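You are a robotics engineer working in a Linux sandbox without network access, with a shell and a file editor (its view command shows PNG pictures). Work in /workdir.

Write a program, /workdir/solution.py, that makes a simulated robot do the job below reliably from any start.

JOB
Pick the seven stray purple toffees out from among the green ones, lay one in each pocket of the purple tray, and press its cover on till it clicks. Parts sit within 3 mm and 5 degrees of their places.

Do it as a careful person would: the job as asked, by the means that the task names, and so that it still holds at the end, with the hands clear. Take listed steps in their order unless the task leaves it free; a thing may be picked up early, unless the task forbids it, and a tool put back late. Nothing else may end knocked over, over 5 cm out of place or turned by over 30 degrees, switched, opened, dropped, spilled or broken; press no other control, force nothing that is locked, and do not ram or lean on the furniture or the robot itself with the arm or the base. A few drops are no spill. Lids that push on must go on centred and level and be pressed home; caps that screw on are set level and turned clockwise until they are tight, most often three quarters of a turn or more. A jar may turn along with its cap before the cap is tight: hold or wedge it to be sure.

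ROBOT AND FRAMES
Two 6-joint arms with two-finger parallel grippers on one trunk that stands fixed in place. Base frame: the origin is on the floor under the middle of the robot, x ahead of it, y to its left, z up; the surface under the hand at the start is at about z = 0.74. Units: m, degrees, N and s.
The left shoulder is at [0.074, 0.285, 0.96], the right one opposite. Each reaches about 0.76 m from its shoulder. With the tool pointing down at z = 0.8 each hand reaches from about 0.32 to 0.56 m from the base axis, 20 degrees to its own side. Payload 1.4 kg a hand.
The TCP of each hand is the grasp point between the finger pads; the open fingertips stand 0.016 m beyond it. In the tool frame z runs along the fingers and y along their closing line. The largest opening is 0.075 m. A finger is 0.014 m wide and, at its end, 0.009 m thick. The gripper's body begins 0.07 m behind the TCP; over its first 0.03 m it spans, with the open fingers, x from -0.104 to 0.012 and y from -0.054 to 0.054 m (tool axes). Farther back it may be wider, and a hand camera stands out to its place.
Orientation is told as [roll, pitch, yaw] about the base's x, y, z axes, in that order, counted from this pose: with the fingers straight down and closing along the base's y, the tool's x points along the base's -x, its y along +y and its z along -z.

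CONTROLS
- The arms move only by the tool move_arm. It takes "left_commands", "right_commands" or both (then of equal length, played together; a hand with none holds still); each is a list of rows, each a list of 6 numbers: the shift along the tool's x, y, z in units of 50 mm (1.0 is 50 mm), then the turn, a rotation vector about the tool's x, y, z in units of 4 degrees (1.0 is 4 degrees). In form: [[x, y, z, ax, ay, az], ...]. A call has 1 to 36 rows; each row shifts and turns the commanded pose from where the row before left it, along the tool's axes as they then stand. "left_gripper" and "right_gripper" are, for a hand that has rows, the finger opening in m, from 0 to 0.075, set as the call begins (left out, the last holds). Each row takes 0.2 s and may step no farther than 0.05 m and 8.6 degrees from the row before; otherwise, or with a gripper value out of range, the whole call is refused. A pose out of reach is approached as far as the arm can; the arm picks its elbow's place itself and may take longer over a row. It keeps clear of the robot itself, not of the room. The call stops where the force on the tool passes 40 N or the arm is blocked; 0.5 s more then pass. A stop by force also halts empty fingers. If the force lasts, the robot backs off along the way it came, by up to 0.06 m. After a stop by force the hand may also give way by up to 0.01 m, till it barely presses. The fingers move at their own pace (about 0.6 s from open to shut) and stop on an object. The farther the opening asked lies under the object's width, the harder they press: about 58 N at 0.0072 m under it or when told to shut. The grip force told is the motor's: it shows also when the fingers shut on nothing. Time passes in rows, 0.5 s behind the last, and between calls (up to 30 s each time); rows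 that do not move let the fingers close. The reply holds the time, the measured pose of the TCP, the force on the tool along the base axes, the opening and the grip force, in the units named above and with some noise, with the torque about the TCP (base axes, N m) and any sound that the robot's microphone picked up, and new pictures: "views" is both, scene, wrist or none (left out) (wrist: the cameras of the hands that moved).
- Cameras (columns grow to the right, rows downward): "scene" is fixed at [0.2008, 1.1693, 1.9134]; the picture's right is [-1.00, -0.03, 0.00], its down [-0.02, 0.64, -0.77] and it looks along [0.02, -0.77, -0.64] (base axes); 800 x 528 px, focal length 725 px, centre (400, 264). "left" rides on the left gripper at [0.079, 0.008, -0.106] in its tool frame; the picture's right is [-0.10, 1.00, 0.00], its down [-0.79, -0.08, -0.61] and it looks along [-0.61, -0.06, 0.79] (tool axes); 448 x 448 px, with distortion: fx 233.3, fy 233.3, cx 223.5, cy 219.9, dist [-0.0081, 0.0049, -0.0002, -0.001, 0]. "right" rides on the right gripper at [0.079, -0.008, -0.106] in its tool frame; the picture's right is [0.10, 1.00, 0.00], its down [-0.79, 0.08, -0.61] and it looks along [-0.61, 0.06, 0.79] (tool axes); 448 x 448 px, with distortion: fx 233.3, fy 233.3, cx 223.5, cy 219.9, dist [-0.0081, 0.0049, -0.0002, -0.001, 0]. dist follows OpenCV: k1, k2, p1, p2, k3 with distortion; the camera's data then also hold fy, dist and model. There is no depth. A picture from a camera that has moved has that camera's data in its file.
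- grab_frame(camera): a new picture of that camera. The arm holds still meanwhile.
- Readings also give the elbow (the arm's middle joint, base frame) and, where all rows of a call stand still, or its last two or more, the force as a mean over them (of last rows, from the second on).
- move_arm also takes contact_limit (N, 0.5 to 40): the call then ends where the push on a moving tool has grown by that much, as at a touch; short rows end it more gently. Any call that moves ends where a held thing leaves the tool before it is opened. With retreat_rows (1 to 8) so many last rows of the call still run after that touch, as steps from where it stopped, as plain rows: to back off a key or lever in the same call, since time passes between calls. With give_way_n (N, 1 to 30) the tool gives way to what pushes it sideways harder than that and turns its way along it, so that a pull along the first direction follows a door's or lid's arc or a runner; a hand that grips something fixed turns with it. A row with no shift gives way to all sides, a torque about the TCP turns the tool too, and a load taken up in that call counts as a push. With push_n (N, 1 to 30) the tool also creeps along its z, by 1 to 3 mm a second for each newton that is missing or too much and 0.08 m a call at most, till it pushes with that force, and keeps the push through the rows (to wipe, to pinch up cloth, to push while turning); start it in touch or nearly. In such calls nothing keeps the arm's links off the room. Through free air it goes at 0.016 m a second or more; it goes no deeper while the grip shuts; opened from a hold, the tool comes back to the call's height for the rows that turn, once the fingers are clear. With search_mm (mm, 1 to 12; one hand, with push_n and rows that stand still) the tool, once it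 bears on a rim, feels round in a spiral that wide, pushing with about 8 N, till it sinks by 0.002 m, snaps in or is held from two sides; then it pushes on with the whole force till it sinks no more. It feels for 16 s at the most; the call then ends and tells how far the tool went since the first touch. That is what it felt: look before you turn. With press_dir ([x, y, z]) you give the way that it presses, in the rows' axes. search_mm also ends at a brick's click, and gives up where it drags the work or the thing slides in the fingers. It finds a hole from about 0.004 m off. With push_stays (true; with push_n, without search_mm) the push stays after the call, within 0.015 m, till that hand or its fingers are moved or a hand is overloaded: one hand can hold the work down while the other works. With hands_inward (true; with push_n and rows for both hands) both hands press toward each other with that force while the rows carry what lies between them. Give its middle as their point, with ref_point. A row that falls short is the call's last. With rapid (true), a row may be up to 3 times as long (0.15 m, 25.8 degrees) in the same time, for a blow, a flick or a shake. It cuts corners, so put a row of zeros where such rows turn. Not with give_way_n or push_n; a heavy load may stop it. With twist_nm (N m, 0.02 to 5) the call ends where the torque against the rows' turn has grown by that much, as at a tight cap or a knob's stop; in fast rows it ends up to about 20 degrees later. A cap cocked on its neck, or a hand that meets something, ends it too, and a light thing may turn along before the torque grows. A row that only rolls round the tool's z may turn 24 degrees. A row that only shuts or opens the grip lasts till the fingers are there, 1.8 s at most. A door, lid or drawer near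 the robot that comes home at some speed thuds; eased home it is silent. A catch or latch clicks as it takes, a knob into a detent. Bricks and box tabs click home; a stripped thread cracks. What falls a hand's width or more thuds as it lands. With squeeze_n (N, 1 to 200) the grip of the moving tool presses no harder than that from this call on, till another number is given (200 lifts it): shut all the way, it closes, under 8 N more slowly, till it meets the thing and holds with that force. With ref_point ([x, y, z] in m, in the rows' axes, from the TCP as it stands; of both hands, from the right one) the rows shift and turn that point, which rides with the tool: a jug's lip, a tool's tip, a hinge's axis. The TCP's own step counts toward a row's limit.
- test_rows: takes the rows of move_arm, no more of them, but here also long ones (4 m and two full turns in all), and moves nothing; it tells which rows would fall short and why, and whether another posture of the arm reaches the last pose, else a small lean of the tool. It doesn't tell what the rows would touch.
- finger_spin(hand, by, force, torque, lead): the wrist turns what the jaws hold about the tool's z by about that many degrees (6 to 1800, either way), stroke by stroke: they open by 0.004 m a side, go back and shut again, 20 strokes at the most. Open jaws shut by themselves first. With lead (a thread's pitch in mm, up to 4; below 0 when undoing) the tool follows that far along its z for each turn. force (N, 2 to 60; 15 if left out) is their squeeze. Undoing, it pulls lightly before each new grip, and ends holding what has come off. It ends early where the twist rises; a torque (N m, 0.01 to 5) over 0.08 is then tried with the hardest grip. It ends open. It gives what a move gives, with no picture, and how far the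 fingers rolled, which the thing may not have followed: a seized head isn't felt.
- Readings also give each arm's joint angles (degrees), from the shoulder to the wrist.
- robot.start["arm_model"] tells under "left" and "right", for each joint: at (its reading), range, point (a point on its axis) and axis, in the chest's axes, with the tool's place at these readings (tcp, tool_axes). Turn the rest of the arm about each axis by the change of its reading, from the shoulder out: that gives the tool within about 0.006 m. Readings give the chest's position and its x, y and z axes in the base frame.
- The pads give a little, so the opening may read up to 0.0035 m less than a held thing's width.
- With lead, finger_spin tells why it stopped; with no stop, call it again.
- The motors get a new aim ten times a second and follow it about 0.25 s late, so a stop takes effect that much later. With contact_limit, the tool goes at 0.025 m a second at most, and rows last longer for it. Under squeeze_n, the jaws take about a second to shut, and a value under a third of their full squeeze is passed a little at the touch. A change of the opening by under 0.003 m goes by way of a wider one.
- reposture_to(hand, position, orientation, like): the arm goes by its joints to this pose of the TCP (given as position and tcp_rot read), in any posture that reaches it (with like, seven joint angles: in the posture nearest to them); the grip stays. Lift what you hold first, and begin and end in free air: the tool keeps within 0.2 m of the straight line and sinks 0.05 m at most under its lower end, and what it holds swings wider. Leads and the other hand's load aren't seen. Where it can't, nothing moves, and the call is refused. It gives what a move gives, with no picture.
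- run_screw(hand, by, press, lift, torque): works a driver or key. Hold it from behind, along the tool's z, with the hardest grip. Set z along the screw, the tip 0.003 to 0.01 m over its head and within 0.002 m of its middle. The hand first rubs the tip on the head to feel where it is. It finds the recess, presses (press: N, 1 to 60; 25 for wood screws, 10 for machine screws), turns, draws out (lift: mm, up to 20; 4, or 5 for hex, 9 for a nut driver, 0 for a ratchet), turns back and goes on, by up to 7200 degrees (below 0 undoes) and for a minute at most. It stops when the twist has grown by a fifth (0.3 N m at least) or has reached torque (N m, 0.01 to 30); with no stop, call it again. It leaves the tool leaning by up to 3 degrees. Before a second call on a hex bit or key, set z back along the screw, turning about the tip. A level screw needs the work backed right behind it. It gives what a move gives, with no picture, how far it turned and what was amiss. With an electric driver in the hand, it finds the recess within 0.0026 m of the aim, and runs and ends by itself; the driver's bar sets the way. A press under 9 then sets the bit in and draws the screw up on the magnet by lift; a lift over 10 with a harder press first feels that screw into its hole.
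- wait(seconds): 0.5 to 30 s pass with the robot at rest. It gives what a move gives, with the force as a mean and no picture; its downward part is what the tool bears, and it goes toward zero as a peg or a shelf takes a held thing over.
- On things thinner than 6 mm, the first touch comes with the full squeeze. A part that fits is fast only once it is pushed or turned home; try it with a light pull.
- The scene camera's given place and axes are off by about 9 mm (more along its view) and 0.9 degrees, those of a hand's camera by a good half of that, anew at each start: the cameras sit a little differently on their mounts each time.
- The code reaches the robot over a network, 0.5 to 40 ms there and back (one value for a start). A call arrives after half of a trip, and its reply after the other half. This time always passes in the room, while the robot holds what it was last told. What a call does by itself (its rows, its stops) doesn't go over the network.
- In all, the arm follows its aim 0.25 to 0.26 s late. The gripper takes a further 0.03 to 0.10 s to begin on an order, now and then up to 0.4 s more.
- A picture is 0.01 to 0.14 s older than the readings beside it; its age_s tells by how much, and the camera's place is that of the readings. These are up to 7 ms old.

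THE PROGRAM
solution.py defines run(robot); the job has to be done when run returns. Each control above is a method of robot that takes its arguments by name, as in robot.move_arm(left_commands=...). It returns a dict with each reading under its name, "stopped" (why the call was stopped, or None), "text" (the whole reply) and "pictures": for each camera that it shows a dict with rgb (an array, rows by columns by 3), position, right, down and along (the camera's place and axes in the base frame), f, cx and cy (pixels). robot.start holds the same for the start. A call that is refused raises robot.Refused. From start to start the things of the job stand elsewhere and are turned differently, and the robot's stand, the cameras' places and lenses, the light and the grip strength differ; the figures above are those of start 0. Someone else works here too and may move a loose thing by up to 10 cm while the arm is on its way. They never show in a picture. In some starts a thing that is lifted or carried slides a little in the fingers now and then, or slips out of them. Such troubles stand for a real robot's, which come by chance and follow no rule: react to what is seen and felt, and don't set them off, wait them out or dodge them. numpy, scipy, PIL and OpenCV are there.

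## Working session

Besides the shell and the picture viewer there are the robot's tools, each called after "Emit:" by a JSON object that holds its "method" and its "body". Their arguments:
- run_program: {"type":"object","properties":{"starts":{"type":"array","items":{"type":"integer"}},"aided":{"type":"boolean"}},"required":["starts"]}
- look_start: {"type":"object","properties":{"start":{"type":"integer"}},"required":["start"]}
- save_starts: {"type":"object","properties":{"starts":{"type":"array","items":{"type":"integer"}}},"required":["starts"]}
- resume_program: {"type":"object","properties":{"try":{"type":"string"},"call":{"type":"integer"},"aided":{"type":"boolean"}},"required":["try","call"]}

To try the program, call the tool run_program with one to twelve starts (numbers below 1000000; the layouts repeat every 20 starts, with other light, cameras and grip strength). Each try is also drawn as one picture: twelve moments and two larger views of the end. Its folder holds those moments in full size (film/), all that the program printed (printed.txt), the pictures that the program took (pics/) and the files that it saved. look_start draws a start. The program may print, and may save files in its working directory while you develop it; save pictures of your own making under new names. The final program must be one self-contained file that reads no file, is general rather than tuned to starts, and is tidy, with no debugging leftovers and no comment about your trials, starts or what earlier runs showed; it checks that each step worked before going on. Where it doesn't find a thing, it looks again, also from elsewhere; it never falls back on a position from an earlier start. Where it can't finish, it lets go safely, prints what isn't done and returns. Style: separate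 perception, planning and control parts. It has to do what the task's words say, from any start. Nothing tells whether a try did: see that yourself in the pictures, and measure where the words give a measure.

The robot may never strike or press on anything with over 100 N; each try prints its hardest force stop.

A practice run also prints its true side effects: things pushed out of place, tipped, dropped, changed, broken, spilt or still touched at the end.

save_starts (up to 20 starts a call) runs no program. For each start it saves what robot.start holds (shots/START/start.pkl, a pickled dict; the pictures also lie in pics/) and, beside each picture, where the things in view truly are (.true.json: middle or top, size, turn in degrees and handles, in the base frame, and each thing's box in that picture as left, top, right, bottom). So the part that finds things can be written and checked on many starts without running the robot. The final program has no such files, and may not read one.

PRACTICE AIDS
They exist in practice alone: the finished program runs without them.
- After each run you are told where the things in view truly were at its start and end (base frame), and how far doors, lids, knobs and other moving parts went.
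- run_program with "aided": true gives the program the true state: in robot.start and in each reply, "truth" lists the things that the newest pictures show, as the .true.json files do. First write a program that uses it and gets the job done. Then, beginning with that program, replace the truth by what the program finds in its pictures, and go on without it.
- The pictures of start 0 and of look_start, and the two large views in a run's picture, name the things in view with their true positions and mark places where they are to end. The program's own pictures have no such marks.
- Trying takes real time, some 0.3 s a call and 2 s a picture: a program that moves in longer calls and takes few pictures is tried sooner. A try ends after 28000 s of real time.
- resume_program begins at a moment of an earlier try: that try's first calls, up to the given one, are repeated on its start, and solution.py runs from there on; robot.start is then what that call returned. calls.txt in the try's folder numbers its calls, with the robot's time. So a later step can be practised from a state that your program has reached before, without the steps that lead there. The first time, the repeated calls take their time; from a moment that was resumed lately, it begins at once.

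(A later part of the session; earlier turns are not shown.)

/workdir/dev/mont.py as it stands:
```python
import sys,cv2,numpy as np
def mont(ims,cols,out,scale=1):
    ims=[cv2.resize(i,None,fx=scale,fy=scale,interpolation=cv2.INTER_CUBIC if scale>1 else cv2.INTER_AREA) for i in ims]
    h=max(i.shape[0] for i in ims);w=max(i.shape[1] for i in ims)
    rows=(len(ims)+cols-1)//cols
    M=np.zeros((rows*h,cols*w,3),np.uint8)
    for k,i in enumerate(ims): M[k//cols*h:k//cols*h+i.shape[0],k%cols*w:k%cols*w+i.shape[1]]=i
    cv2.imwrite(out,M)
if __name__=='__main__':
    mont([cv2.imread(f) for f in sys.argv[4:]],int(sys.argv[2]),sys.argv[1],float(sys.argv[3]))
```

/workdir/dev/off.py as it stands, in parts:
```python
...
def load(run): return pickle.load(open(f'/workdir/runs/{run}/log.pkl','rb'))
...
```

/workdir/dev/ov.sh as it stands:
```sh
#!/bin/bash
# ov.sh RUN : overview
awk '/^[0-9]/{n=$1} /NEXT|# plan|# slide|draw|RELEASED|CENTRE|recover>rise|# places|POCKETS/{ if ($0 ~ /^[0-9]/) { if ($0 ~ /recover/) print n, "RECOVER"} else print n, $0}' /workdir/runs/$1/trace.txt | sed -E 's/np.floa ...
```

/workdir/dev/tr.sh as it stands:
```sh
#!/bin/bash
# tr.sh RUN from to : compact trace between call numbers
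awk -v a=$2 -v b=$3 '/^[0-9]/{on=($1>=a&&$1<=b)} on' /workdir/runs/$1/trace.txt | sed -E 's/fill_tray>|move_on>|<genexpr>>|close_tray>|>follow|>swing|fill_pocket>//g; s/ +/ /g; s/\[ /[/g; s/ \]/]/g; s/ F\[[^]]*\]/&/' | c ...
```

```bash
cd /workdir; cat dev/show.py; dev/tr.sh 021_start2 723 823 200
```

```text
import sys,pickle,cv2,numpy as np
from mont import mont
run=sys.argv[1];ids=[int(a) for a in sys.argv[2].split(',')];cols=int(sys.argv[3]);sc=float(sys.argv[4])
box=[int(a) for a in sys.argv[5].split(',')] if len(sys.argv)>5 else [0,0,448,448]
L=pickle.load(open(f'/workdir/runs/{run}/log.pkl','rb'));ims=[]
for i in ids:
    for c,p in L[i][2].get('pictures',{}).items():
        im=((p['rgb'][box[1]:box[3],box[0]:box[2],::-1]/255.)**.7*255).astype('uint8');im=cv2.resize(im,None,fx=sc,fy=sc,interpolation=cv2.INTER_CUBIC if sc>1 else cv2.INTER_AREA)
        cv2.putText(im,str(i),(3,16),0,.6,(0,255,255),2);ims.append(im)
mont(ims,cols,'/workdir/tmp/a.png')
723 986.3 persist>centre_toffees>inspect_tray>look_at r [0.3132, -0.2988, 0.8645] [-1.2, 9.9, 0.0] F[-0.2, 0.5, -1.2] w0.0033 g0.0 
 # level match_tray 1 [265.05 -291.62 740.] -91.72 152 370 [1.86 4.65 1.74] True
 # seated [0.25 0. 0.75] 0.95
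 # OFFSET 0 [0.25 1.25 0.75]
 # seated [0. -0.25 0.] 0.94
 # OFFSET 1 [-0.99 -0.99 1.5]
 # seated [1. -0.25 0.] 0.94
 # OFFSET 2 [0.76 -0.77 -0.]
 # seated [0.5 0.25 0.] 0.91
 # OFFSET 3 [1.75 -0.24 0.75]
 # seated [0. 0. 0.] 0.95
 # OFFSET 4 [0.5 0.25 0.75]
 # seated [0. 0. 1.5] 0.95
 # OFFSET 5 [0.01 1.49 1.5]
 # seated [0. 0. 0.75] 0.95
 # OFFSET 6 [-0.5 0.76 0.75]
 # POCKETS [] [0, 1, 2, 3, 4, 5, 6] []
 # toffees [([227, -355, 767], 0.75), ([229, -312, 771], 0.78), ([230, -270, 769], 0.72), ([299, -335, 765], 0.64), ([301, -252, 769], 0.78), ([302, -293, 763], 0.72), ([235, -228, 765], 0.67)]
725 993.7 persist>locate_cover>look_at r [0.5139, -0.3026, 0.896] [-1.6, -3.7, -0.1] F[-5.7, 1.5, -2.3] w0.0033 g0.1 
726 994.4 persist>locate_cover>look_at r [0.514, -0.3026, 0.8961] [-1.6, -3.7, -0.1] F[-6.9, 0.2, -2.1] w0.0033 g0.0 
 # cover [557.8 -248.17 745.57] [1.71 -0.89] 126.53 0.84
728 997.4 persist>take_cover r [0.5593, -0.2519, 0.8325] [-3.6, -5.3, 36.1] F[-2.7, 0.0, -0.6] w0.034 g0.0 
 # cover [559.06 -240.7 746.72] [1.89 0.01] 126.9 0.85
 # steer [-0.23 9.65 -12.75 0.26 1.57 1.06]
730 999.2 persist>take_cover>steer>nudge r [0.5654, -0.2423, 0.8196] [-3.4, -5.6, 37.4] F[-8.1, -0.6, -1.7] w0.034 g0.0 
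731 999.9 persist>take_cover>steer>nudge r [0.5654, -0.2423, 0.8196] [-3.4, -5.6, 37.4] F[-8.1, -1.3, -1.2] w0.034 g0.1 
 # cover [561.45 -239.65 747.68] [1.81 0.36] 126.93 0.81
 # steer [-3.65 1.17 1.11 -0.19 2.05 -0.18]
732 1001.0 persist>take_cover>steer>nudge r [0.5714, -0.2432, 0.7955] [-3.8, -5.7, 37.2] F[-10.5, -1.2, 0.0] w0.034 g0.1 stopped in row 1 (right hand): the force on the tool passed its limit at 40 N (
733 1001.7 persist>take_cover>steer>nudge r [0.5687, -0.2429, 0.7912] [-3.3, -5.0, 37.2] F[-9.5, -2.1, 0.0] w0.034 g0.0 
734 1002.4 persist>take_cover>steer>nudge r [0.5687, -0.2429, 0.7913] [-3.3, -5.0, 37.2] F[-9.6, -2.5, -0.1] w0.0343 g0.0 
 # cover [566.36 -241.24 747.62] [1.81 0.06] 126.76 0.69
 # steer [-2.29 0.18 29.35 0.1 1.22 -0.21]
735 1003.6 persist>recover>rise r [0.5701, -0.2439, 0.795] [-3.7, -5.4, 37.1] F[-10.2, -1.4, 0.6] w0.0343 g0.0 stopped in row 2 (right hand): the force on the tool passed its limit at 40 N (the readin
740 1008.3 persist>locate_cover>look_at r [0.5228, -0.2996, 0.9067] [-1.5, -5.8, 0.4] F[4.3, -0.5, 1.5] w0.0042 g0.0 
741 1009.0 persist>locate_cover>look_at r [0.5227, -0.2996, 0.9066] [-1.5, -5.8, 0.4] F[3.9, 0.2, 2.2] w0.0042 g0.1 
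 # cover [560.78 -249.23 745.94] [1.9 -0.66] 126.32 0.85
743 1011.8 persist>take_cover r [0.5578, -0.2511, 0.8293] [-2.9, -4.7, 36.3] F[-6.3, -0.3, -1.6] w0.034 g0.0 
744 1012.5 persist>take_cover r [0.5579, -0.2511, 0.8294] [-2.9, -4.7, 36.3] F[-6.2, -1.1, -0.8] w0.034 g0.1 
 # cover [562.53 -242.63 747.06] [1.79 0.03] 126.73 0.85
 # steer [4.65 7.01 -9.31 -0.05 0.71 0.63]
745 1013.9 persist>take_cover>steer>nudge r [0.5793, -0.2433, 0.8028] [-4.7, -7.4, 37.0] F[-5.4, -2.2, -0.7] w0.034 g0.0 stopped in row 2 (right hand): the force on the tool passed its limit at 40 N (
746 1014.7 persist>take_cover>steer>nudge r [0.5706, -0.2447, 0.7921] [-3.6, -5.4, 36.9] F[-13.5, -2.5, -2.0] w0.034 g0.1 
747 1015.4 persist>take_cover>steer>nudge r [0.5706, -0.2447, 0.7921] [-3.6, -5.4, 36.9] F[-12.7, -1.7, -2.3] w0.034 g0.1 
 # cover [567.48 -242.37 748.19] [1.81 0.05] 126.67 0.68
 # steer [-3.08 0.86 29.12 0.11 1.7 0.05]
748 1016.4 persist>take_cover>steer>nudge r [0.57, -0.2457, 0.794] [-3.8, -5.6, 36.7] F[7.2, 0.6, 0.9] w0.034 g0.1 stopped in row 2 (right hand): the force on the tool passed its limit at 40 N (the re
749 1017.1 persist>take_cover>steer>nudge r [0.5556, -0.2477, 0.7771] [-1.8, -2.0, 36.6] F[11.3, 0.8, -1.7] w0.034 g0.4 
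750 1017.9 persist>take_cover>steer>nudge r [0.5708, -0.2456, 0.7912] [-3.7, -5.5, 36.7] F[10.4, 1.7, 2.0] w0.034 g0.0 
751 1018.6 persist>take_cover>steer>nudge r [0.5706, -0.2456, 0.7911] [-3.7, -5.5, 36.7] F[9.8, 2.0, 2.0] w0.034 g0.1 
 # cover [565. -243.53 747.23] [1.81 -0.1] 126.57 0.68
 # steer [-5.69 0.59 29.16 0.14 1.69 0.15]
752 1020.1 persist>recover>rise r [0.5795, -0.2429, 0.8022] [-4.8, -7.4, 37.0] F[-3.6, -0.6, 0.0] w0.0342 g0.1 stopped in row 2 (right hand): the force on the tool passed its limit at 40 N (the readin
756 1024.2 persist>locate_cover>look_at r [0.5268, -0.3007, 0.9129] [-1.5, -7.0, 0.2] F[5.8, 0.5, 2.0] w0.0048 g0.0 
757 1025.0 persist>locate_cover>look_at r [0.525, -0.3008, 0.9111] [-1.5, -6.5, 0.2] F[4.8, 0.8, 1.4] w0.0048 g0.0 
758 1025.7 persist>locate_cover>look_at r [0.5249, -0.3008, 0.911] [-1.5, -6.5, 0.2] F[5.1, 1.0, 1.8] w0.0048 g0.0 
 # cover [563.26 -251.23 746.4] [1.9 -0.71] 126.13 0.84
760 1028.4 persist>take_cover r [0.5913, -0.2501, 0.8393] [-6.3, -11.3, 36.5] F[-8.7, -1.9, -1.5] w0.0335 g0.1 
761 1029.1 persist>take_cover r [0.5773, -0.2521, 0.8233] [-4.5, -8.2, 36.2] F[-27.3, -4.0, -7.1] w0.0335 g0.1 
762 1029.8 persist>take_cover r [0.5754, -0.2522, 0.8209] [-4.3, -7.8, 36.2] F[-31.3, -3.7, -6.8] w0.0335 g0.0 
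763 1030.6 persist>take_cover r [0.5754, -0.2522, 0.821] [-4.3, -7.8, 36.2] F[-31.2, -4.3, -6.4] w0.0335 g0.2 
 # cover [566.67 -244.02 749.71] [2. 0.32] 126.49 0.77
 # steer [-8.47 6.54 1.74 -0.55 4.32 0.8]
764 1031.6 persist>take_cover>steer>nudge r [0.5803, -0.2509, 0.8044] [-4.9, -8.3, 36.2] F[5.6, 0.7, -2.8] w0.0335 g0.1 stopped in row 2 (right hand): the force on the tool passed its limit at 40 N (t
765 1032.3 persist>take_cover>steer>nudge r [0.5627, -0.2534, 0.7934] [-2.5, -4.0, 36.0] F[11.6, 2.2, -0.9] w0.0335 g0.1 
766 1033.0 persist>take_cover>steer>nudge r [0.5686, -0.2527, 0.8004] [-3.2, -5.4, 36.1] F[9.5, 2.0, -0.4] w0.0335 g0.1 
767 1033.7 persist>take_cover>steer>nudge r [0.5669, -0.253, 0.7985] [-3.0, -5.1, 36.1] F[11.2, 1.5, -0.7] w0.0335 g0.1 
768 1034.5 persist>take_cover>steer>nudge r [0.5669, -0.253, 0.7985] [-3.0, -5.1, 36.1] F[10.5, 1.8, -0.4] w0.0335 g0.1 
 # cover [570.11 -246.62 748.09] [1.89 -0.19] 126.16 0.78
 # steer [3.05 4.84 22.63 -0.11 0.88 0.29]
769 1036.2 persist>recover>rise r [0.5939, -0.25, 0.8177] [-6.3, -10.9, 36.4] F[7.8, 0.5, -1.1] w0.0335 g0.1 stopped in row 2 (right hand): the force on the tool passed its limit at 40 N (the readings
773 1040.7 persist>locate_cover>look_at r [0.5254, -0.302, 0.9071] [-2.0, -6.1, 0.3] F[5.3, 0.7, 1.7] w0.004 g0.0 
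774 1041.4 persist>locate_cover>look_at r [0.5253, -0.302, 0.9071] [-2.0, -6.1, 0.3] F[4.8, -0.1, 1.6] w0.004 g0.1 
 # cover [565.12 -252.61 746.59] [1.87 -0.52] 125.9 0.8
776 1044.3 persist>take_cover r [0.5597, -0.2561, 0.8407] [-2.5, -10.0, 36.1] F[-0.7, -0.8, 0.2] w0.0341 g0.1 
777 1045.0 persist>take_cover r [0.5597, -0.2561, 0.8406] [-2.5, -9.9, 36.1] F[-1.2, -0.2, 0.1] w0.0341 g0.1 
 # cover [561.19 -247.21 746.44] [2.01 0.17] 126.19 0.87
 # steer [0.78 6.6 -20.5 0.29 -0.04 0.49]
779 1047.0 persist>take_cover>steer>nudge r [0.5608, -0.2514, 0.8215] [-2.2, -10.0, 36.5] F[0.2, 0.7, 1.1] w0.0341 g0.2 
 # cover [560.75 -247.21 746.3] [1.99 0.1] 126.16 0.78
 # steer [-0.81 1.92 -1.54 -0.03 -0.2 0.03]
781 1049.0 persist>take_cover>nudge r [0.5609, -0.2487, 0.7915] [-2.3, -10.2, 36.7] F[1.7, -0.3, 0.6] w0.0341 g0.1 
 # cover [559.73 -247.8 746.22] [1.94 0.1] 126.17 0.66
 # steer [-1.93 -1.32 0.38 -0.11 0.01 -0.14]
783 1050.5 persist>take_cover>steer>nudge r [0.5607, -0.2492, 0.791] [-2.5, -10.4, 36.7] F[3.3, 0.7, 1.3] w0.0341 g0.3 
 # cover [559.87 -248.34 746.45] [1.86 0.08] 126.15 0.64
 # steer [-1.61 -1.3 1.12 -0.15 0.28 -0.12]
785 1053.6 persist>take_cover>grip r [0.5608, -0.2493, 0.7909] [-2.7, -10.3, 36.7] F[2.6, -0.4, 0.2] w0.0153 g37.1 
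 # cover [559.84 -248.24 746.47] [1.83 0.12] 126.17 0.59
787 1055.6 persist>take_cover>rise r [0.5577, -0.2486, 0.8348] [-2.2, -9.6, 36.7] F[-1.9, -0.8, -2.5] w0.0153 g37.5 
788 1056.3 persist>take_cover>rise r [0.5577, -0.2486, 0.8348] [-2.2, -9.6, 36.7] F[-1.4, 0.8, -2.7] w0.0153 g37.6 
 # cover held 0.57 [0. 0. -0.09 -0.12 -0.11 -0.05] 0.56
790 1060.2 persist>press_cover_on r [0.2608, -0.2934, 0.8543] [-1.7, -9.3, -1.2] F[0.1, 0.1, -1.7] w0.0153 g37.3 
791 1060.9 persist>press_cover_on r [0.2608, -0.2934, 0.8543] [-1.7, -9.3, -1.2] F[1.0, 0.6, -1.4] w0.0153 g37.6 
 # cover held 0.47 [0.07 -1.3 -0.4 -0.41 -0.16 -0.04] 0.6
 # level match_tray 1 [267.92 -293.69 740.] -92.44 87 370 [1.09 5.04 -5.16] True
793 1062.8 persist>press_cover_on>go r [0.2628, -0.2954, 0.8337] [-1.3, -9.8, -2.1] F[0.6, -0.3, -1.3] w0.0153 g37.1 
794 1063.5 persist>press_cover_on>go r [0.263, -0.2953, 0.8336] [-1.4, -9.8, -2.1] F[0.4, -0.8, -1.6] w0.0153 g37.5 
 # cover held 0.62 [-0.02 0.03 0.25 0.15 -0.05 -0.01] 0.63
 # level match_tray 1 [267.99 -294.01 740.] -92.4 83 370 [0.89 4.97 -5.08] True
796 1065.6 persist>press_cover_on>nudge r [0.2673, -0.2944, 0.8122] [-1.2, -11.1, -2.1] F[-1.0, -0.2, -1.1] w0.0153 g37.0 
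 # cover held 0.6 [-0.04 0.05 0.34 0.14 -0.05 -0.03] 0.63
 # level match_tray 1 [267.7 -293.5 740.] -92.12 106 370 [0.74 4.98 -5.56] True
 # steer [0.37 0.79 -0.05 0.38 0.23 0.24]
798 1067.2 persist>press_cover_on>steer>nudge r [0.2667, -0.2936, 0.8113] [-0.9, -10.9, -2.2] F[0.0, 0.2, -1.2] w0.0153 g37.8 
 # cover held 0.62 [-0.02 0.06 0.34 0.13 -0.05 -0.04] 0.65
 # level match_tray 1 [267.73 -293.75 740.] -92.22 109 370 [0.71 5.01 -5.39] True
 # steer [1. -0.26 0.68 0.13 0.01 0.21]
800 1068.8 persist>press_cover_on>steer>nudge r [0.2667, -0.2936, 0.8106] [-0.9, -10.7, -2.3] F[-0.6, 0.0, -1.4] w0.0153 g37.1 
 # cover held 0.61 [0.01 0.06 0.32 0.11 -0.07 -0.03] 0.64
 # level match_tray 1 [267.68 -293.77 740.] -92.34 99 370 [0.71 5.01 -5.25] True
 # steer [0.95 -0.29 1.24 0.14 -0.2 0.19]
802 1070.4 persist>press_cover_on>steer>nudge r [0.268, -0.2939, 0.8116] [-0.6, -10.9, -1.9] F[-0.6, 0.0, -1.7] w0.0153 g37.4 
 # cover held 0.63 [0.05 0.05 0.3 0.17 -0.08 -0.] 0.63
 # level match_tray 1 [267.38 -294.19 740.] -92.33 103 370 [0.75 4.98 -5.47] True
 # steer [-0.65 -0.4 0.46 -0.24 0.05 -0.23]
804 1072.5 persist>press_cover_on>nudge r [0.2688, -0.2943, 0.8031] [-0.6, -10.9, -1.9] F[-0.3, 0.0, -0.5] w0.0153 g37.2 
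 # cover held 0.62 [0.03 0.05 0.34 0.1 -0.1 -0.02] 0.63
 # level match_tray 1 [267.67 -294.3 740.] -92.28 92 370 [0.83 4.85 -5.89] True
 # off [0.69 -1.58 4.28 0.19 -1.58 3.82 0.69 -0.98 5.45 0.19 -0.98 4.98]
806 1074.0 persist>press_cover_on>nudge r [0.269, -0.2943, 0.7981] [-0.6, -11.0, -1.9] F[-0.4, 0.3, -0.7] w0.0153 g37.2 
 # cover held 0.61 [0.05 0.05 0.3 0.11 -0.12 -0.02] 0.64
 # level match_tray 1 [267.5 -293.69 740.] -92.29 106 370 [0.73 5.01 -4.87] True
 # off [0.02 -1.96 0.41 -0.51 -1.96 0.08 0.01 -1.32 1.21 -0.52 -1.32 0.88]
808 1075.7 persist>press_cover_on>nudge r [0.2691, -0.2943, 0.7968] [-0.5, -11.0, -1.9] F[-1.3, -0.6, 3.1] w0.0153 g36.8 
 # cover held 0.61 [0.07 0.06 0.34 0.08 -0.12 -0.03] 0.63
 # level match_tray 1 [267.56 -293.81 740.] -92.27 109 370 [0.69 5.03 -4.31] True
 # off [0.18 -1.96 -0.46 -0.34 -1.96 -0.73 0.18 -1.34 0.53 -0.34 -1.34 0.27]
810 1077.2 persist>press_cover_on>nudge r [0.2691, -0.2939, 0.7961] [-0.5, -11.0, -1.8] F[-1.9, -0.4, 7.4] w0.0153 g37.4 
 # cover held 0.6 [0.2 0.04 0.3 0.12 -0.2 0.02] 0.64
 # level match_tray 1 [267.23 -293.5 740.] -92.21 111 370 [0.7 5.06 -4.16] True
 # off [0.34 -2.33 -1.06 -0.29 -2.33 -1.23 0.34 -1.58 -0.05 -0.29 -1.58 -0.23]
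811 1078.4 persist>press_cover_on>nudge r [0.2687, -0.2941, 0.7944] [-0.5, -10.9, -1.9] F[-3.5, -0.7, 14.0] w0.0153 g37.8 [('heard', 'snap')]
812 1079.1 persist>press_cover_on>nudge r [0.2687, -0.2941, 0.7944] [-0.5, -10.9, -1.9] F[-3.6, -0.1, 13.9] w0.0153 g36.9 
 # cover held 0.56 [0.24 -0.04 0.35 -0.12 -0.34 0.05] 0.64
 # level match_tray 1 [267.41 -293.88 740.] -92.23 97 370 [0.7 4.99 -3.62] True
 # off [0.39 -1.6 -2.26 -0.02 -1.6 -2.36 0.39 -1.1 -1.23 -0.02 -1.1 -1.34]
814 1081.0 persist>press_cover_on>nudge r [0.2686, -0.2942, 0.7941] [-0.5, -10.9, -1.9] F[-4.2, -1.0, 17.7] w0.0153 g37.3 
815 1081.9 persist>press_cover_on>rise r [0.2635, -0.2942, 0.7979] [-0.6, -9.7, -1.8] F[-0.1, 0.1, -8.8] w0.0153 g37.3 
818 1084.7 persist>press_cover_on>release>grip r [0.2646, -0.2938, 0.8] [-0.8, -10.2, -1.7] F[-0.6, 0.4, -2.8] w0.0214 g0.1 
820 1086.7 persist>press_cover_on>release>rise r [0.2691, -0.2933, 0.8719] [-0.7, -10.7, -2.0] F[1.7, 0.5, -2.8] w0.0214 g0.0 
823 1089.8 persist>look_at r [0.2959, -0.2946, 0.908] [-0.9, 5.7, 1.7] F[-0.3, -0.6, 0.3] w0.0049 g0.0 
 # cover [286.39 -225.28 743.9] [-0.49 -2.13] 81.11 0.16
 # cover [295.77 -363.29 743.87] [6.48 -1.09] 91.67 0.22
 # cover [259.52 -295.72 734.46] [-1.51 0.34] 88.6 0.62
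```

```bash
cd /workdir; python3 - <<'EOF'
import sys; sys.path.insert(0,'/workdir/dev')
from off import *
L=load('021_start2')
for i in list(range(724,736))+[743,745,760,761,762,764,765,776,779,781,785,787]:
    r=L[i][2]; print(i,r['right_position'],r['right_joint angles'],r['right_force'],np.round(np.sum(L[i][1]['right_commands'],0)*[50,50,50,4,4,4],1))
print(L[0][2]['arm_model']['right']['range'])
EOF
cd dev; python3 show.py 021_start2 253,275,290,300,312,231 3 1.2
```

```text
724 [0.5171, -0.3019, 0.8987] [0.4, 53.0, 0.0, 45.5, 76.9, 91.7, 0.3] [7.2, 0.5, 0.4] [-202.7   -5.1  -51.6    0.7  -15.2    0.6]
725 [0.5139, -0.3026, 0.896] [0.3, 53.1, 0.0, 46.1, 77.1, 91.7, 0.3] [-5.7, 1.5, -2.3] [0. 0. 0. 0. 0. 0.]
726 [0.514, -0.3026, 0.8961] [0.2, 53.1, 0.0, 46.1, 77.1, 91.7, 0.3] [-6.9, 0.2, -2.1] [0. 0. 0. 0. 0. 0.]
727 [0.559, -0.2518, 0.8321] [8.1, 65.8, 0.0, 36.5, 71.4, 90.7, -27.7] [-7.8, -1.2, 0.7] [-46.2  41.4  74.4  -1.5  -1.6 -36.5]
728 [0.5593, -0.2519, 0.8325] [8.1, 65.8, 0.0, 36.3, 71.5, 90.7, -27.9] [-2.7, 0.0, -0.6] [0. 0. 0. 0. 0. 0.]
729 [0.5675, -0.2419, 0.8216] [9.0, 69.6, 0.0, 31.3, 72.0, 90.3, -28.3] [-9.6, -1.9, -2.7] [-4.6  8.5 12.7 -1.2  1.  -1. ]
730 [0.5654, -0.2423, 0.8196] [8.9, 69.5, 0.0, 31.9, 72.0, 90.3, -28.3] [-8.1, -0.6, -1.7] [0. 0. 0. 0. 0. 0.]
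731 [0.5654, -0.2423, 0.8196] [8.9, 69.5, 0.0, 31.9, 72.0, 90.3, -28.3] [-8.1, -1.3, -1.2] [0. 0. 0. 0. 0. 0.]
732 [0.5714, -0.2432, 0.7955] [8.8, 72.4, 0.0, 31.7, 69.1, 90.6, -28.2] [-10.5, -1.2, 0.0] [ 1.7  2.5 -1.1 -0.9  1.4  0.2]
733 [0.5687, -0.2429, 0.7912] [8.9, 73.3, 0.0, 30.8, 69.9, 90.6, -28.2] [-9.5, -2.1, 0.0] [0. 0. 0. 0. 0. 0.]
734 [0.5687, -0.2429, 0.7913] [8.9, 73.3, 0.0, 30.8, 69.9, 90.6, -28.2] [-9.6, -2.5, -0.1] [0. 0. 0. 0. 0. 0.]
735 [0.5701, -0.2439, 0.795] [8.8, 72.4, 0.0, 31.7, 69.3, 90.7, -28.2] [-10.2, -1.4, 0.6] [ -3.8  -2.5 -37.5   0.    0.    0. ]
743 [0.5578, -0.2511, 0.8293] [8.1, 67.3, 0.0, 34.1, 73.1, 90.3, -28.1] [-6.3, -0.3, -1.6] [0. 0. 0. 0. 0. 0.]
745 [0.5793, -0.2433, 0.8028] [8.7, 72.4, 0.0, 29.9, 68.9, 90.7, -28.0] [-5.4, -2.2, -0.7] [-7.2  3.3  9.8 -0.4  0.6 -0.6]
760 [0.5913, -0.2501, 0.8393] [7.6, 68.9, 0.0, 28.7, 69.5, 90.1, -28.3] [-8.7, -1.9, -1.5] [0. 0. 0. 0. 0. 0.]
761 [0.5773, -0.2521, 0.8233] [7.6, 68.9, 0.0, 32.2, 69.5, 90.1, -28.3] [-27.3, -4.0, -7.1] [0. 0. 0. 0. 0. 0.]
762 [0.5754, -0.2522, 0.8209] [7.6, 68.9, 0.0, 32.7, 69.5, 90.1, -28.3] [-31.3, -3.7, -6.8] [0. 0. 0. 0. 0. 0.]
764 [0.5803, -0.2509, 0.8044] [7.8, 70.0, 0.0, 34.4, 66.0, 90.4, -28.1] [5.6, 0.7, -2.8] [ 2.8 10.2 -2.3 -2.2  3.8 -0.8]
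765 [0.5627, -0.2534, 0.7934] [7.7, 72.2, 0.0, 32.7, 70.4, 90.3, -28.2] [11.6, 2.2, -0.9] [0. 0. 0. 0. 0. 0.]
776 [0.5597, -0.2561, 0.8407] [6.5, 58.9, 0.0, 47.5, 63.7, 87.3, -29.1] [-0.7, -0.8, 0.2] [0. 0. 0. 0. 0. 0.]
779 [0.5608, -0.2514, 0.8215] [7.0, 60.1, 0.0, 49.5, 60.6, 87.0, -29.1] [0.2, 0.7, 1.1] [0. 0. 0. 0. 0. 0.]
781 [0.5609, -0.2487, 0.7915] [7.3, 61.6, 0.0, 53.6, 54.8, 87.0, -29.0] [1.7, -0.3, 0.6] [0. 0. 0. 0. 0. 0.]
785 [0.5608, -0.2493, 0.7909] [7.3, 61.1, 0.0, 54.7, 53.9, 87.3, -28.9] [2.6, -0.4, 0.2] [0. 0. 0. 0. 0. 0.]
787 [0.5577, -0.2486, 0.8348] [7.4, 59.2, 0.0, 48.2, 63.1, 87.3, -28.9] [-1.9, -0.8, -2.5] [0. 0. 0. 0. 0. 0.]
[[-148.0, 173.0], [-88.0, 118.0], [0.0, 0.0], [2.0, 175.0], [-88.0, 88.0], [2.0, 178.0], [-118.0, 118.0]]
```

View /workdir/tmp/a.png

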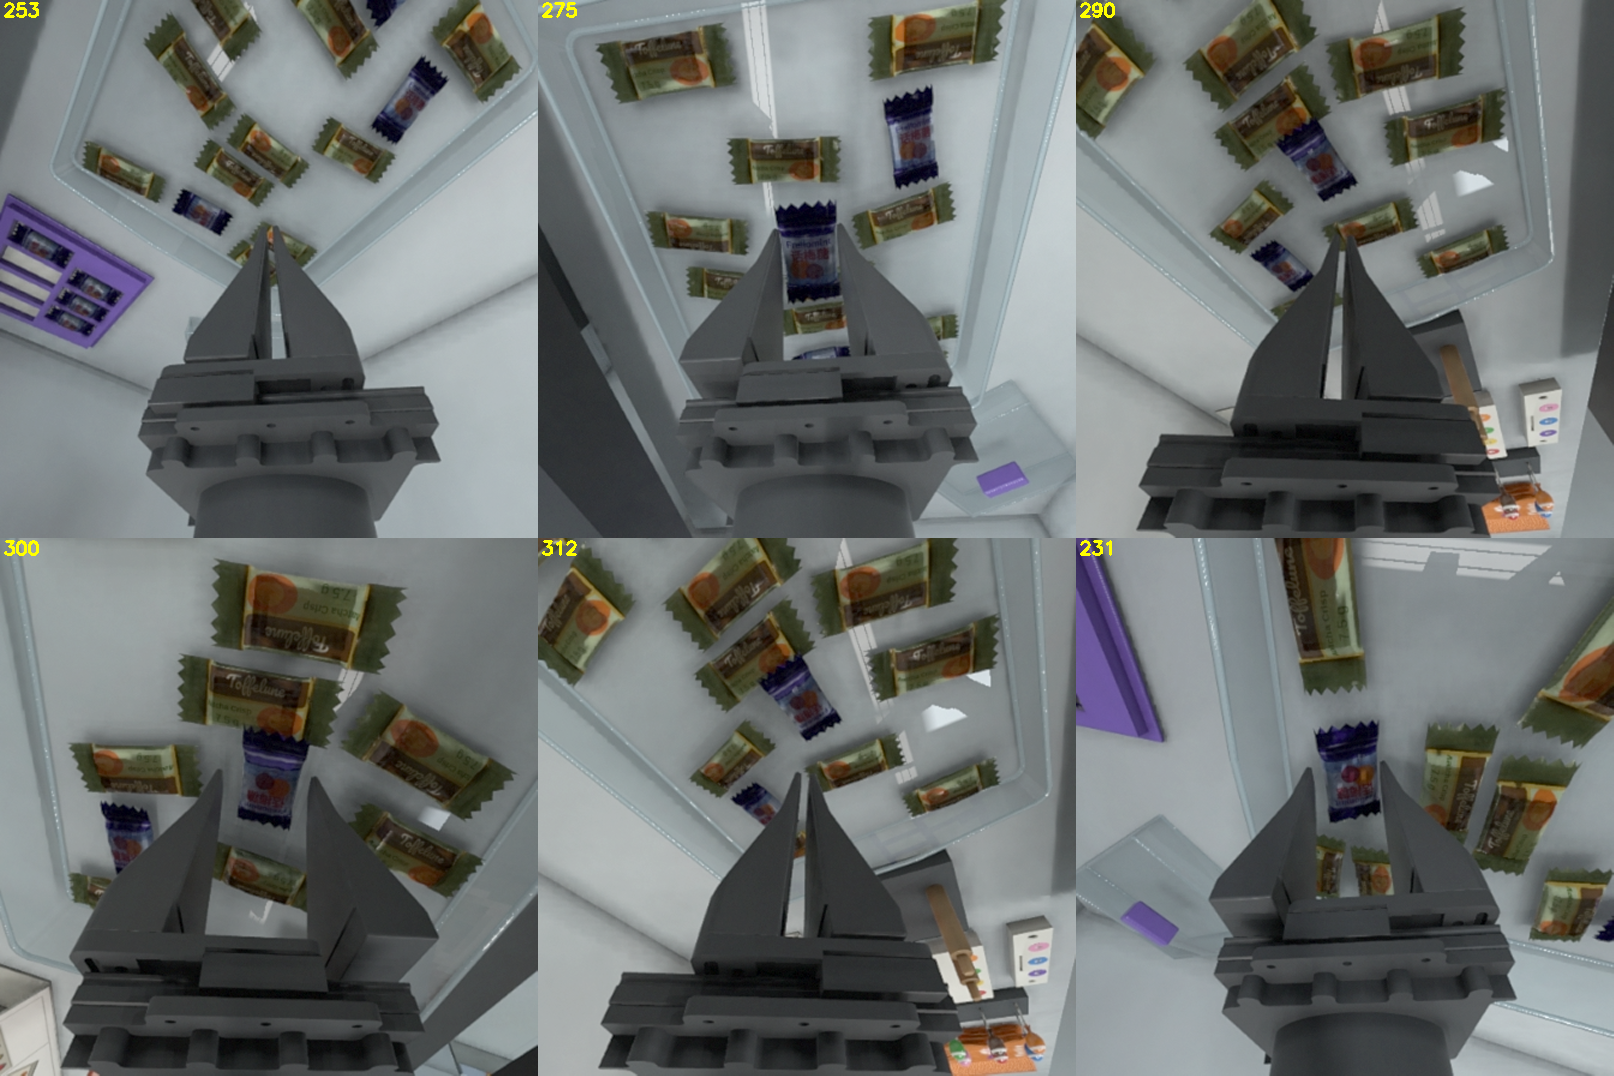

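```bash
cd /workdir; python3 - <<'EOF'
import sys,glob; sys.path.insert(0,'/workdir/dev')
from off import *
rows=[]
for d in sorted(glob.glob('runs/021_*')):
    L=load(d[5:]); per={}
    for i,(n,k,r,who) in enumerate(L[1:],1):
        s='left' if 'left_commands' in k else 'right'
        e=r[s+'_joint angles'][3]; f=np.linalg.norm(r[s+'_force'])
        rows.append((e,f,k.get('views') is not None, (k.get('views') is not None and L[i-1][1].get('views') is not None)))
        if e<42:
            key=[w for w in ('pick','take_cover','slide','set_down','put_in','draw_bin','look_at','calibrate') if w in who]
            key=(key[0] if key else who[-20:],s[0]); per[key]=min(per.get(key,99),e)
    print(d[5:],per)
R=np.array(rows,float)
for a,b in ((25,30),(30,34),(34,38),(38,42),(42,46),(46,55),(55,70),(70,170)):
    m=(R[:,0]>=a)&(R[:,0]<b)
    if m.any(): print(a,b,m.sum(),np.percentile(R[m,1],[50,90,100]).round(1),'unsettled share',(R[m,3].sum()/R[m,2].sum()).round(2))
EOF
```

```text
021_start1 {('pick', 'r'): 33.0, ('look_at', 'r'): 38.2}
021_start10 {('look_at', 'r'): 24.7, ('pick', 'r'): 36.2, ('pick', 'l'): 41.6}
021_start11 {('look_at', 'r'): 34.2, ('take_cover', 'r'): 38.8}
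021_start13 {('look_at', 'r'): 31.1, ('pick', 'r'): 27.3, ('recover>release>rise', 'r'): 38.9, ('take_cover', 'r'): 41.6}
021_start14 {('pick', 'r'): 27.5, ('take_cover', 'r'): 38.0}
021_start17 {('draw_bin', 'r'): 38.0, ('look_at', 'r'): 33.8, ('pick', 'r'): 33.0, ('pick', 'l'): 41.3, ('take_cover', 'r'): 26.1}
021_start19 {('look_at', 'r'): 27.4, ('pick', 'r'): 31.8, ('look_at', 'l'): 37.1}
021_start2 {('look_at', 'r'): 28.0, ('pick', 'r'): 32.7, ('look_at', 'l'): 33.2, ('persist>recover>rise', 'r'): 29.1, ('take_cover', 'r'): 27.4}
021_start23 {('look_at', 'r'): 31.1, ('pick', 'r'): 37.0}
021_start25 {('pick', 'r'): 25.4, ('look_at', 'r'): 34.3}
021_start28 {('look_at', 'r'): 30.2, ('pick', 'r'): 19.7}
021_start9 {('look_at', 'r'): 28.2, ('pick', 'l'): 29.5, ('pick', 'r'): 30.7, ('>>bring_nearer>swing', 'l'): 26.1, ('set_down', 'l'): 33.7, ('take_cover', 'r'): 38.1}
25 30 49 [ 5.4  9.  11.8] unsettled share 0.47
30 34 72 [ 7.6 11.4 32.2] unsettled share 0.51
34 38 87 [ 2.8  9.9 11.6] unsettled share 0.33
38 42 149 [ 2.6  9.4 11.3] unsettled share 0.31
42 46 243 [ 2.3  8.8 12.2] unsettled share 0.29
46 55 514 [ 2.2  8.4 12.4] unsettled share 0.23
55 70 855 [ 2.   7.4 11.3] unsettled share 0.22
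70 170 5893 [ 1.6  4.7 21.7] unsettled share 0.14
```

```bash
cd /workdir; dev/ov.sh 021_start23 170 | grep -v "draw" | head -50
```

```text
11 POCKETS [0, 1, 2, 3, 4, 5, 6] [] []
33 POCKETS [0, 1, 2, 3, 4, 5, 6] [] []
38 NEXT [253.6 -105.21 752.2 ] 168.15 0
40 plan right 74 16 cost 10.6 grip 10.6 w 0.038 lean -15 tilt -9 wall 4.2 nb 3.3
72 RELEASED 3
73 NEXT [342.73 -158.67 750.91] 96.67 0
76 plan right 81 16 cost 18.3 grip 17.8 w 0.035500000000000004 lean -10 tilt 14 wall 4.8 nb -0.2
76 NEXT [255.88 47.86 752.49] 172.39 0
79 plan right 46 16 cost 12.2 grip 8.8 w 0.038 lean -10 tilt -9 wall 6.9 nb 3.5
119 RELEASED 0
120 NEXT [327.81 -23.71 750.12] 133.96 0
123 plan right 62 16 cost 8.9 grip 3.2 w 0.042 lean 8 tilt 0 wall 77.2 nb 7.9
149 RELEASED 6
150 NEXT [429.83 -74.05 747.49] 2.43 0
153 plan right 86 16 cost 7.3 grip 7.3 w 0.042 lean -10 tilt 14 wall 4.5 nb 4.4
189 RELEASED 2
190 NEXT [346.92 94.9 751.1 ] 168.67 0
193 plan right 13 16 cost 19.0 grip 13.3 w 0.042 lean 24 tilt 0 wall 4.3 nb 7.7
193 NEXT [406.35 35.61 748.73] 8.35 0
197 plan right 52 16 cost 8.9 grip 3.2 w 0.042 lean 8 tilt 0 wall 11.1 nb 7.9
230 RELEASED 5
231 NEXT [333.73 -152.56 750.91] 96.9 1
235 plan right 75 24 cost 19.1 grip 19.1 w 0.035500000000000004 lean -15 tilt 14 wall 6.1 nb -1.0
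271 RELEASED 1
272 NEXT [348.3 88.01 751.1 ] 169.02 1
276 plan right 13 24 cost 13.3 grip 13.3 w 0.042 lean 24 tilt 0 wall 4.3 nb 6.7
306 RECOVER
318 RECOVER
322 POCKETS [4] [0, 1, 2, 3, 5, 6] []
325 NEXT [353.72 83.73 751.23] 166.06 0
327 plan right 14 16 cost 14.7 grip 14.7 w 0.042 lean 24 tilt -5 wall 6.6 nb 8.0
405 RECOVER
418 POCKETS [4] [0, 1, 2, 3, 5, 6] []
420 NEXT [352.21 86.05 751.46] 164.58 0
422 plan right 14 16 cost 17.9 grip 17.8 w 0.042 lean 24 tilt -14 wall 5.4 nb 10.1
422 NEXT [341.59 84.39 751.46] 164.43 1
424 plan right 14 24 cost 17.8 grip 17.8 w 0.042 lean 24 tilt -9 wall 4.2 nb 8.5
497 RECOVER
511 POCKETS [4] [0, 1, 2, 3, 5, 6] []
514 NEXT [351.68 87.78 750.77] 162.97 0
517 plan right 15 16 cost 21.8 grip 21.7 w 0.042 lean 24 tilt -14 wall 3.1 nb 10.1
517 NEXT [340.51 86.23 750.77] 162.73 1
519 plan right 15 24 cost 21.3 grip 21.3 w 0.042 lean 24 tilt -14 wall 3.3 nb 10.0
585 RECOVER
599 POCKETS [4] [0, 1, 2, 3, 5, 6] []
601 NEXT [351.41 87.43 751.32] 164.17 0
603 plan right 15 16 cost 20.3 grip 20.3 w 0.042 lean 24 tilt -14 wall 3.8 nb 11.2
603 NEXT [340.67 85.11 751.32] 164.23 1
605 plan right 14 24 cost 19.7 grip 19.7 w 0.042 lean 24 tilt -14 wall 4.1 nb 11.0
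679 RECOVER
```

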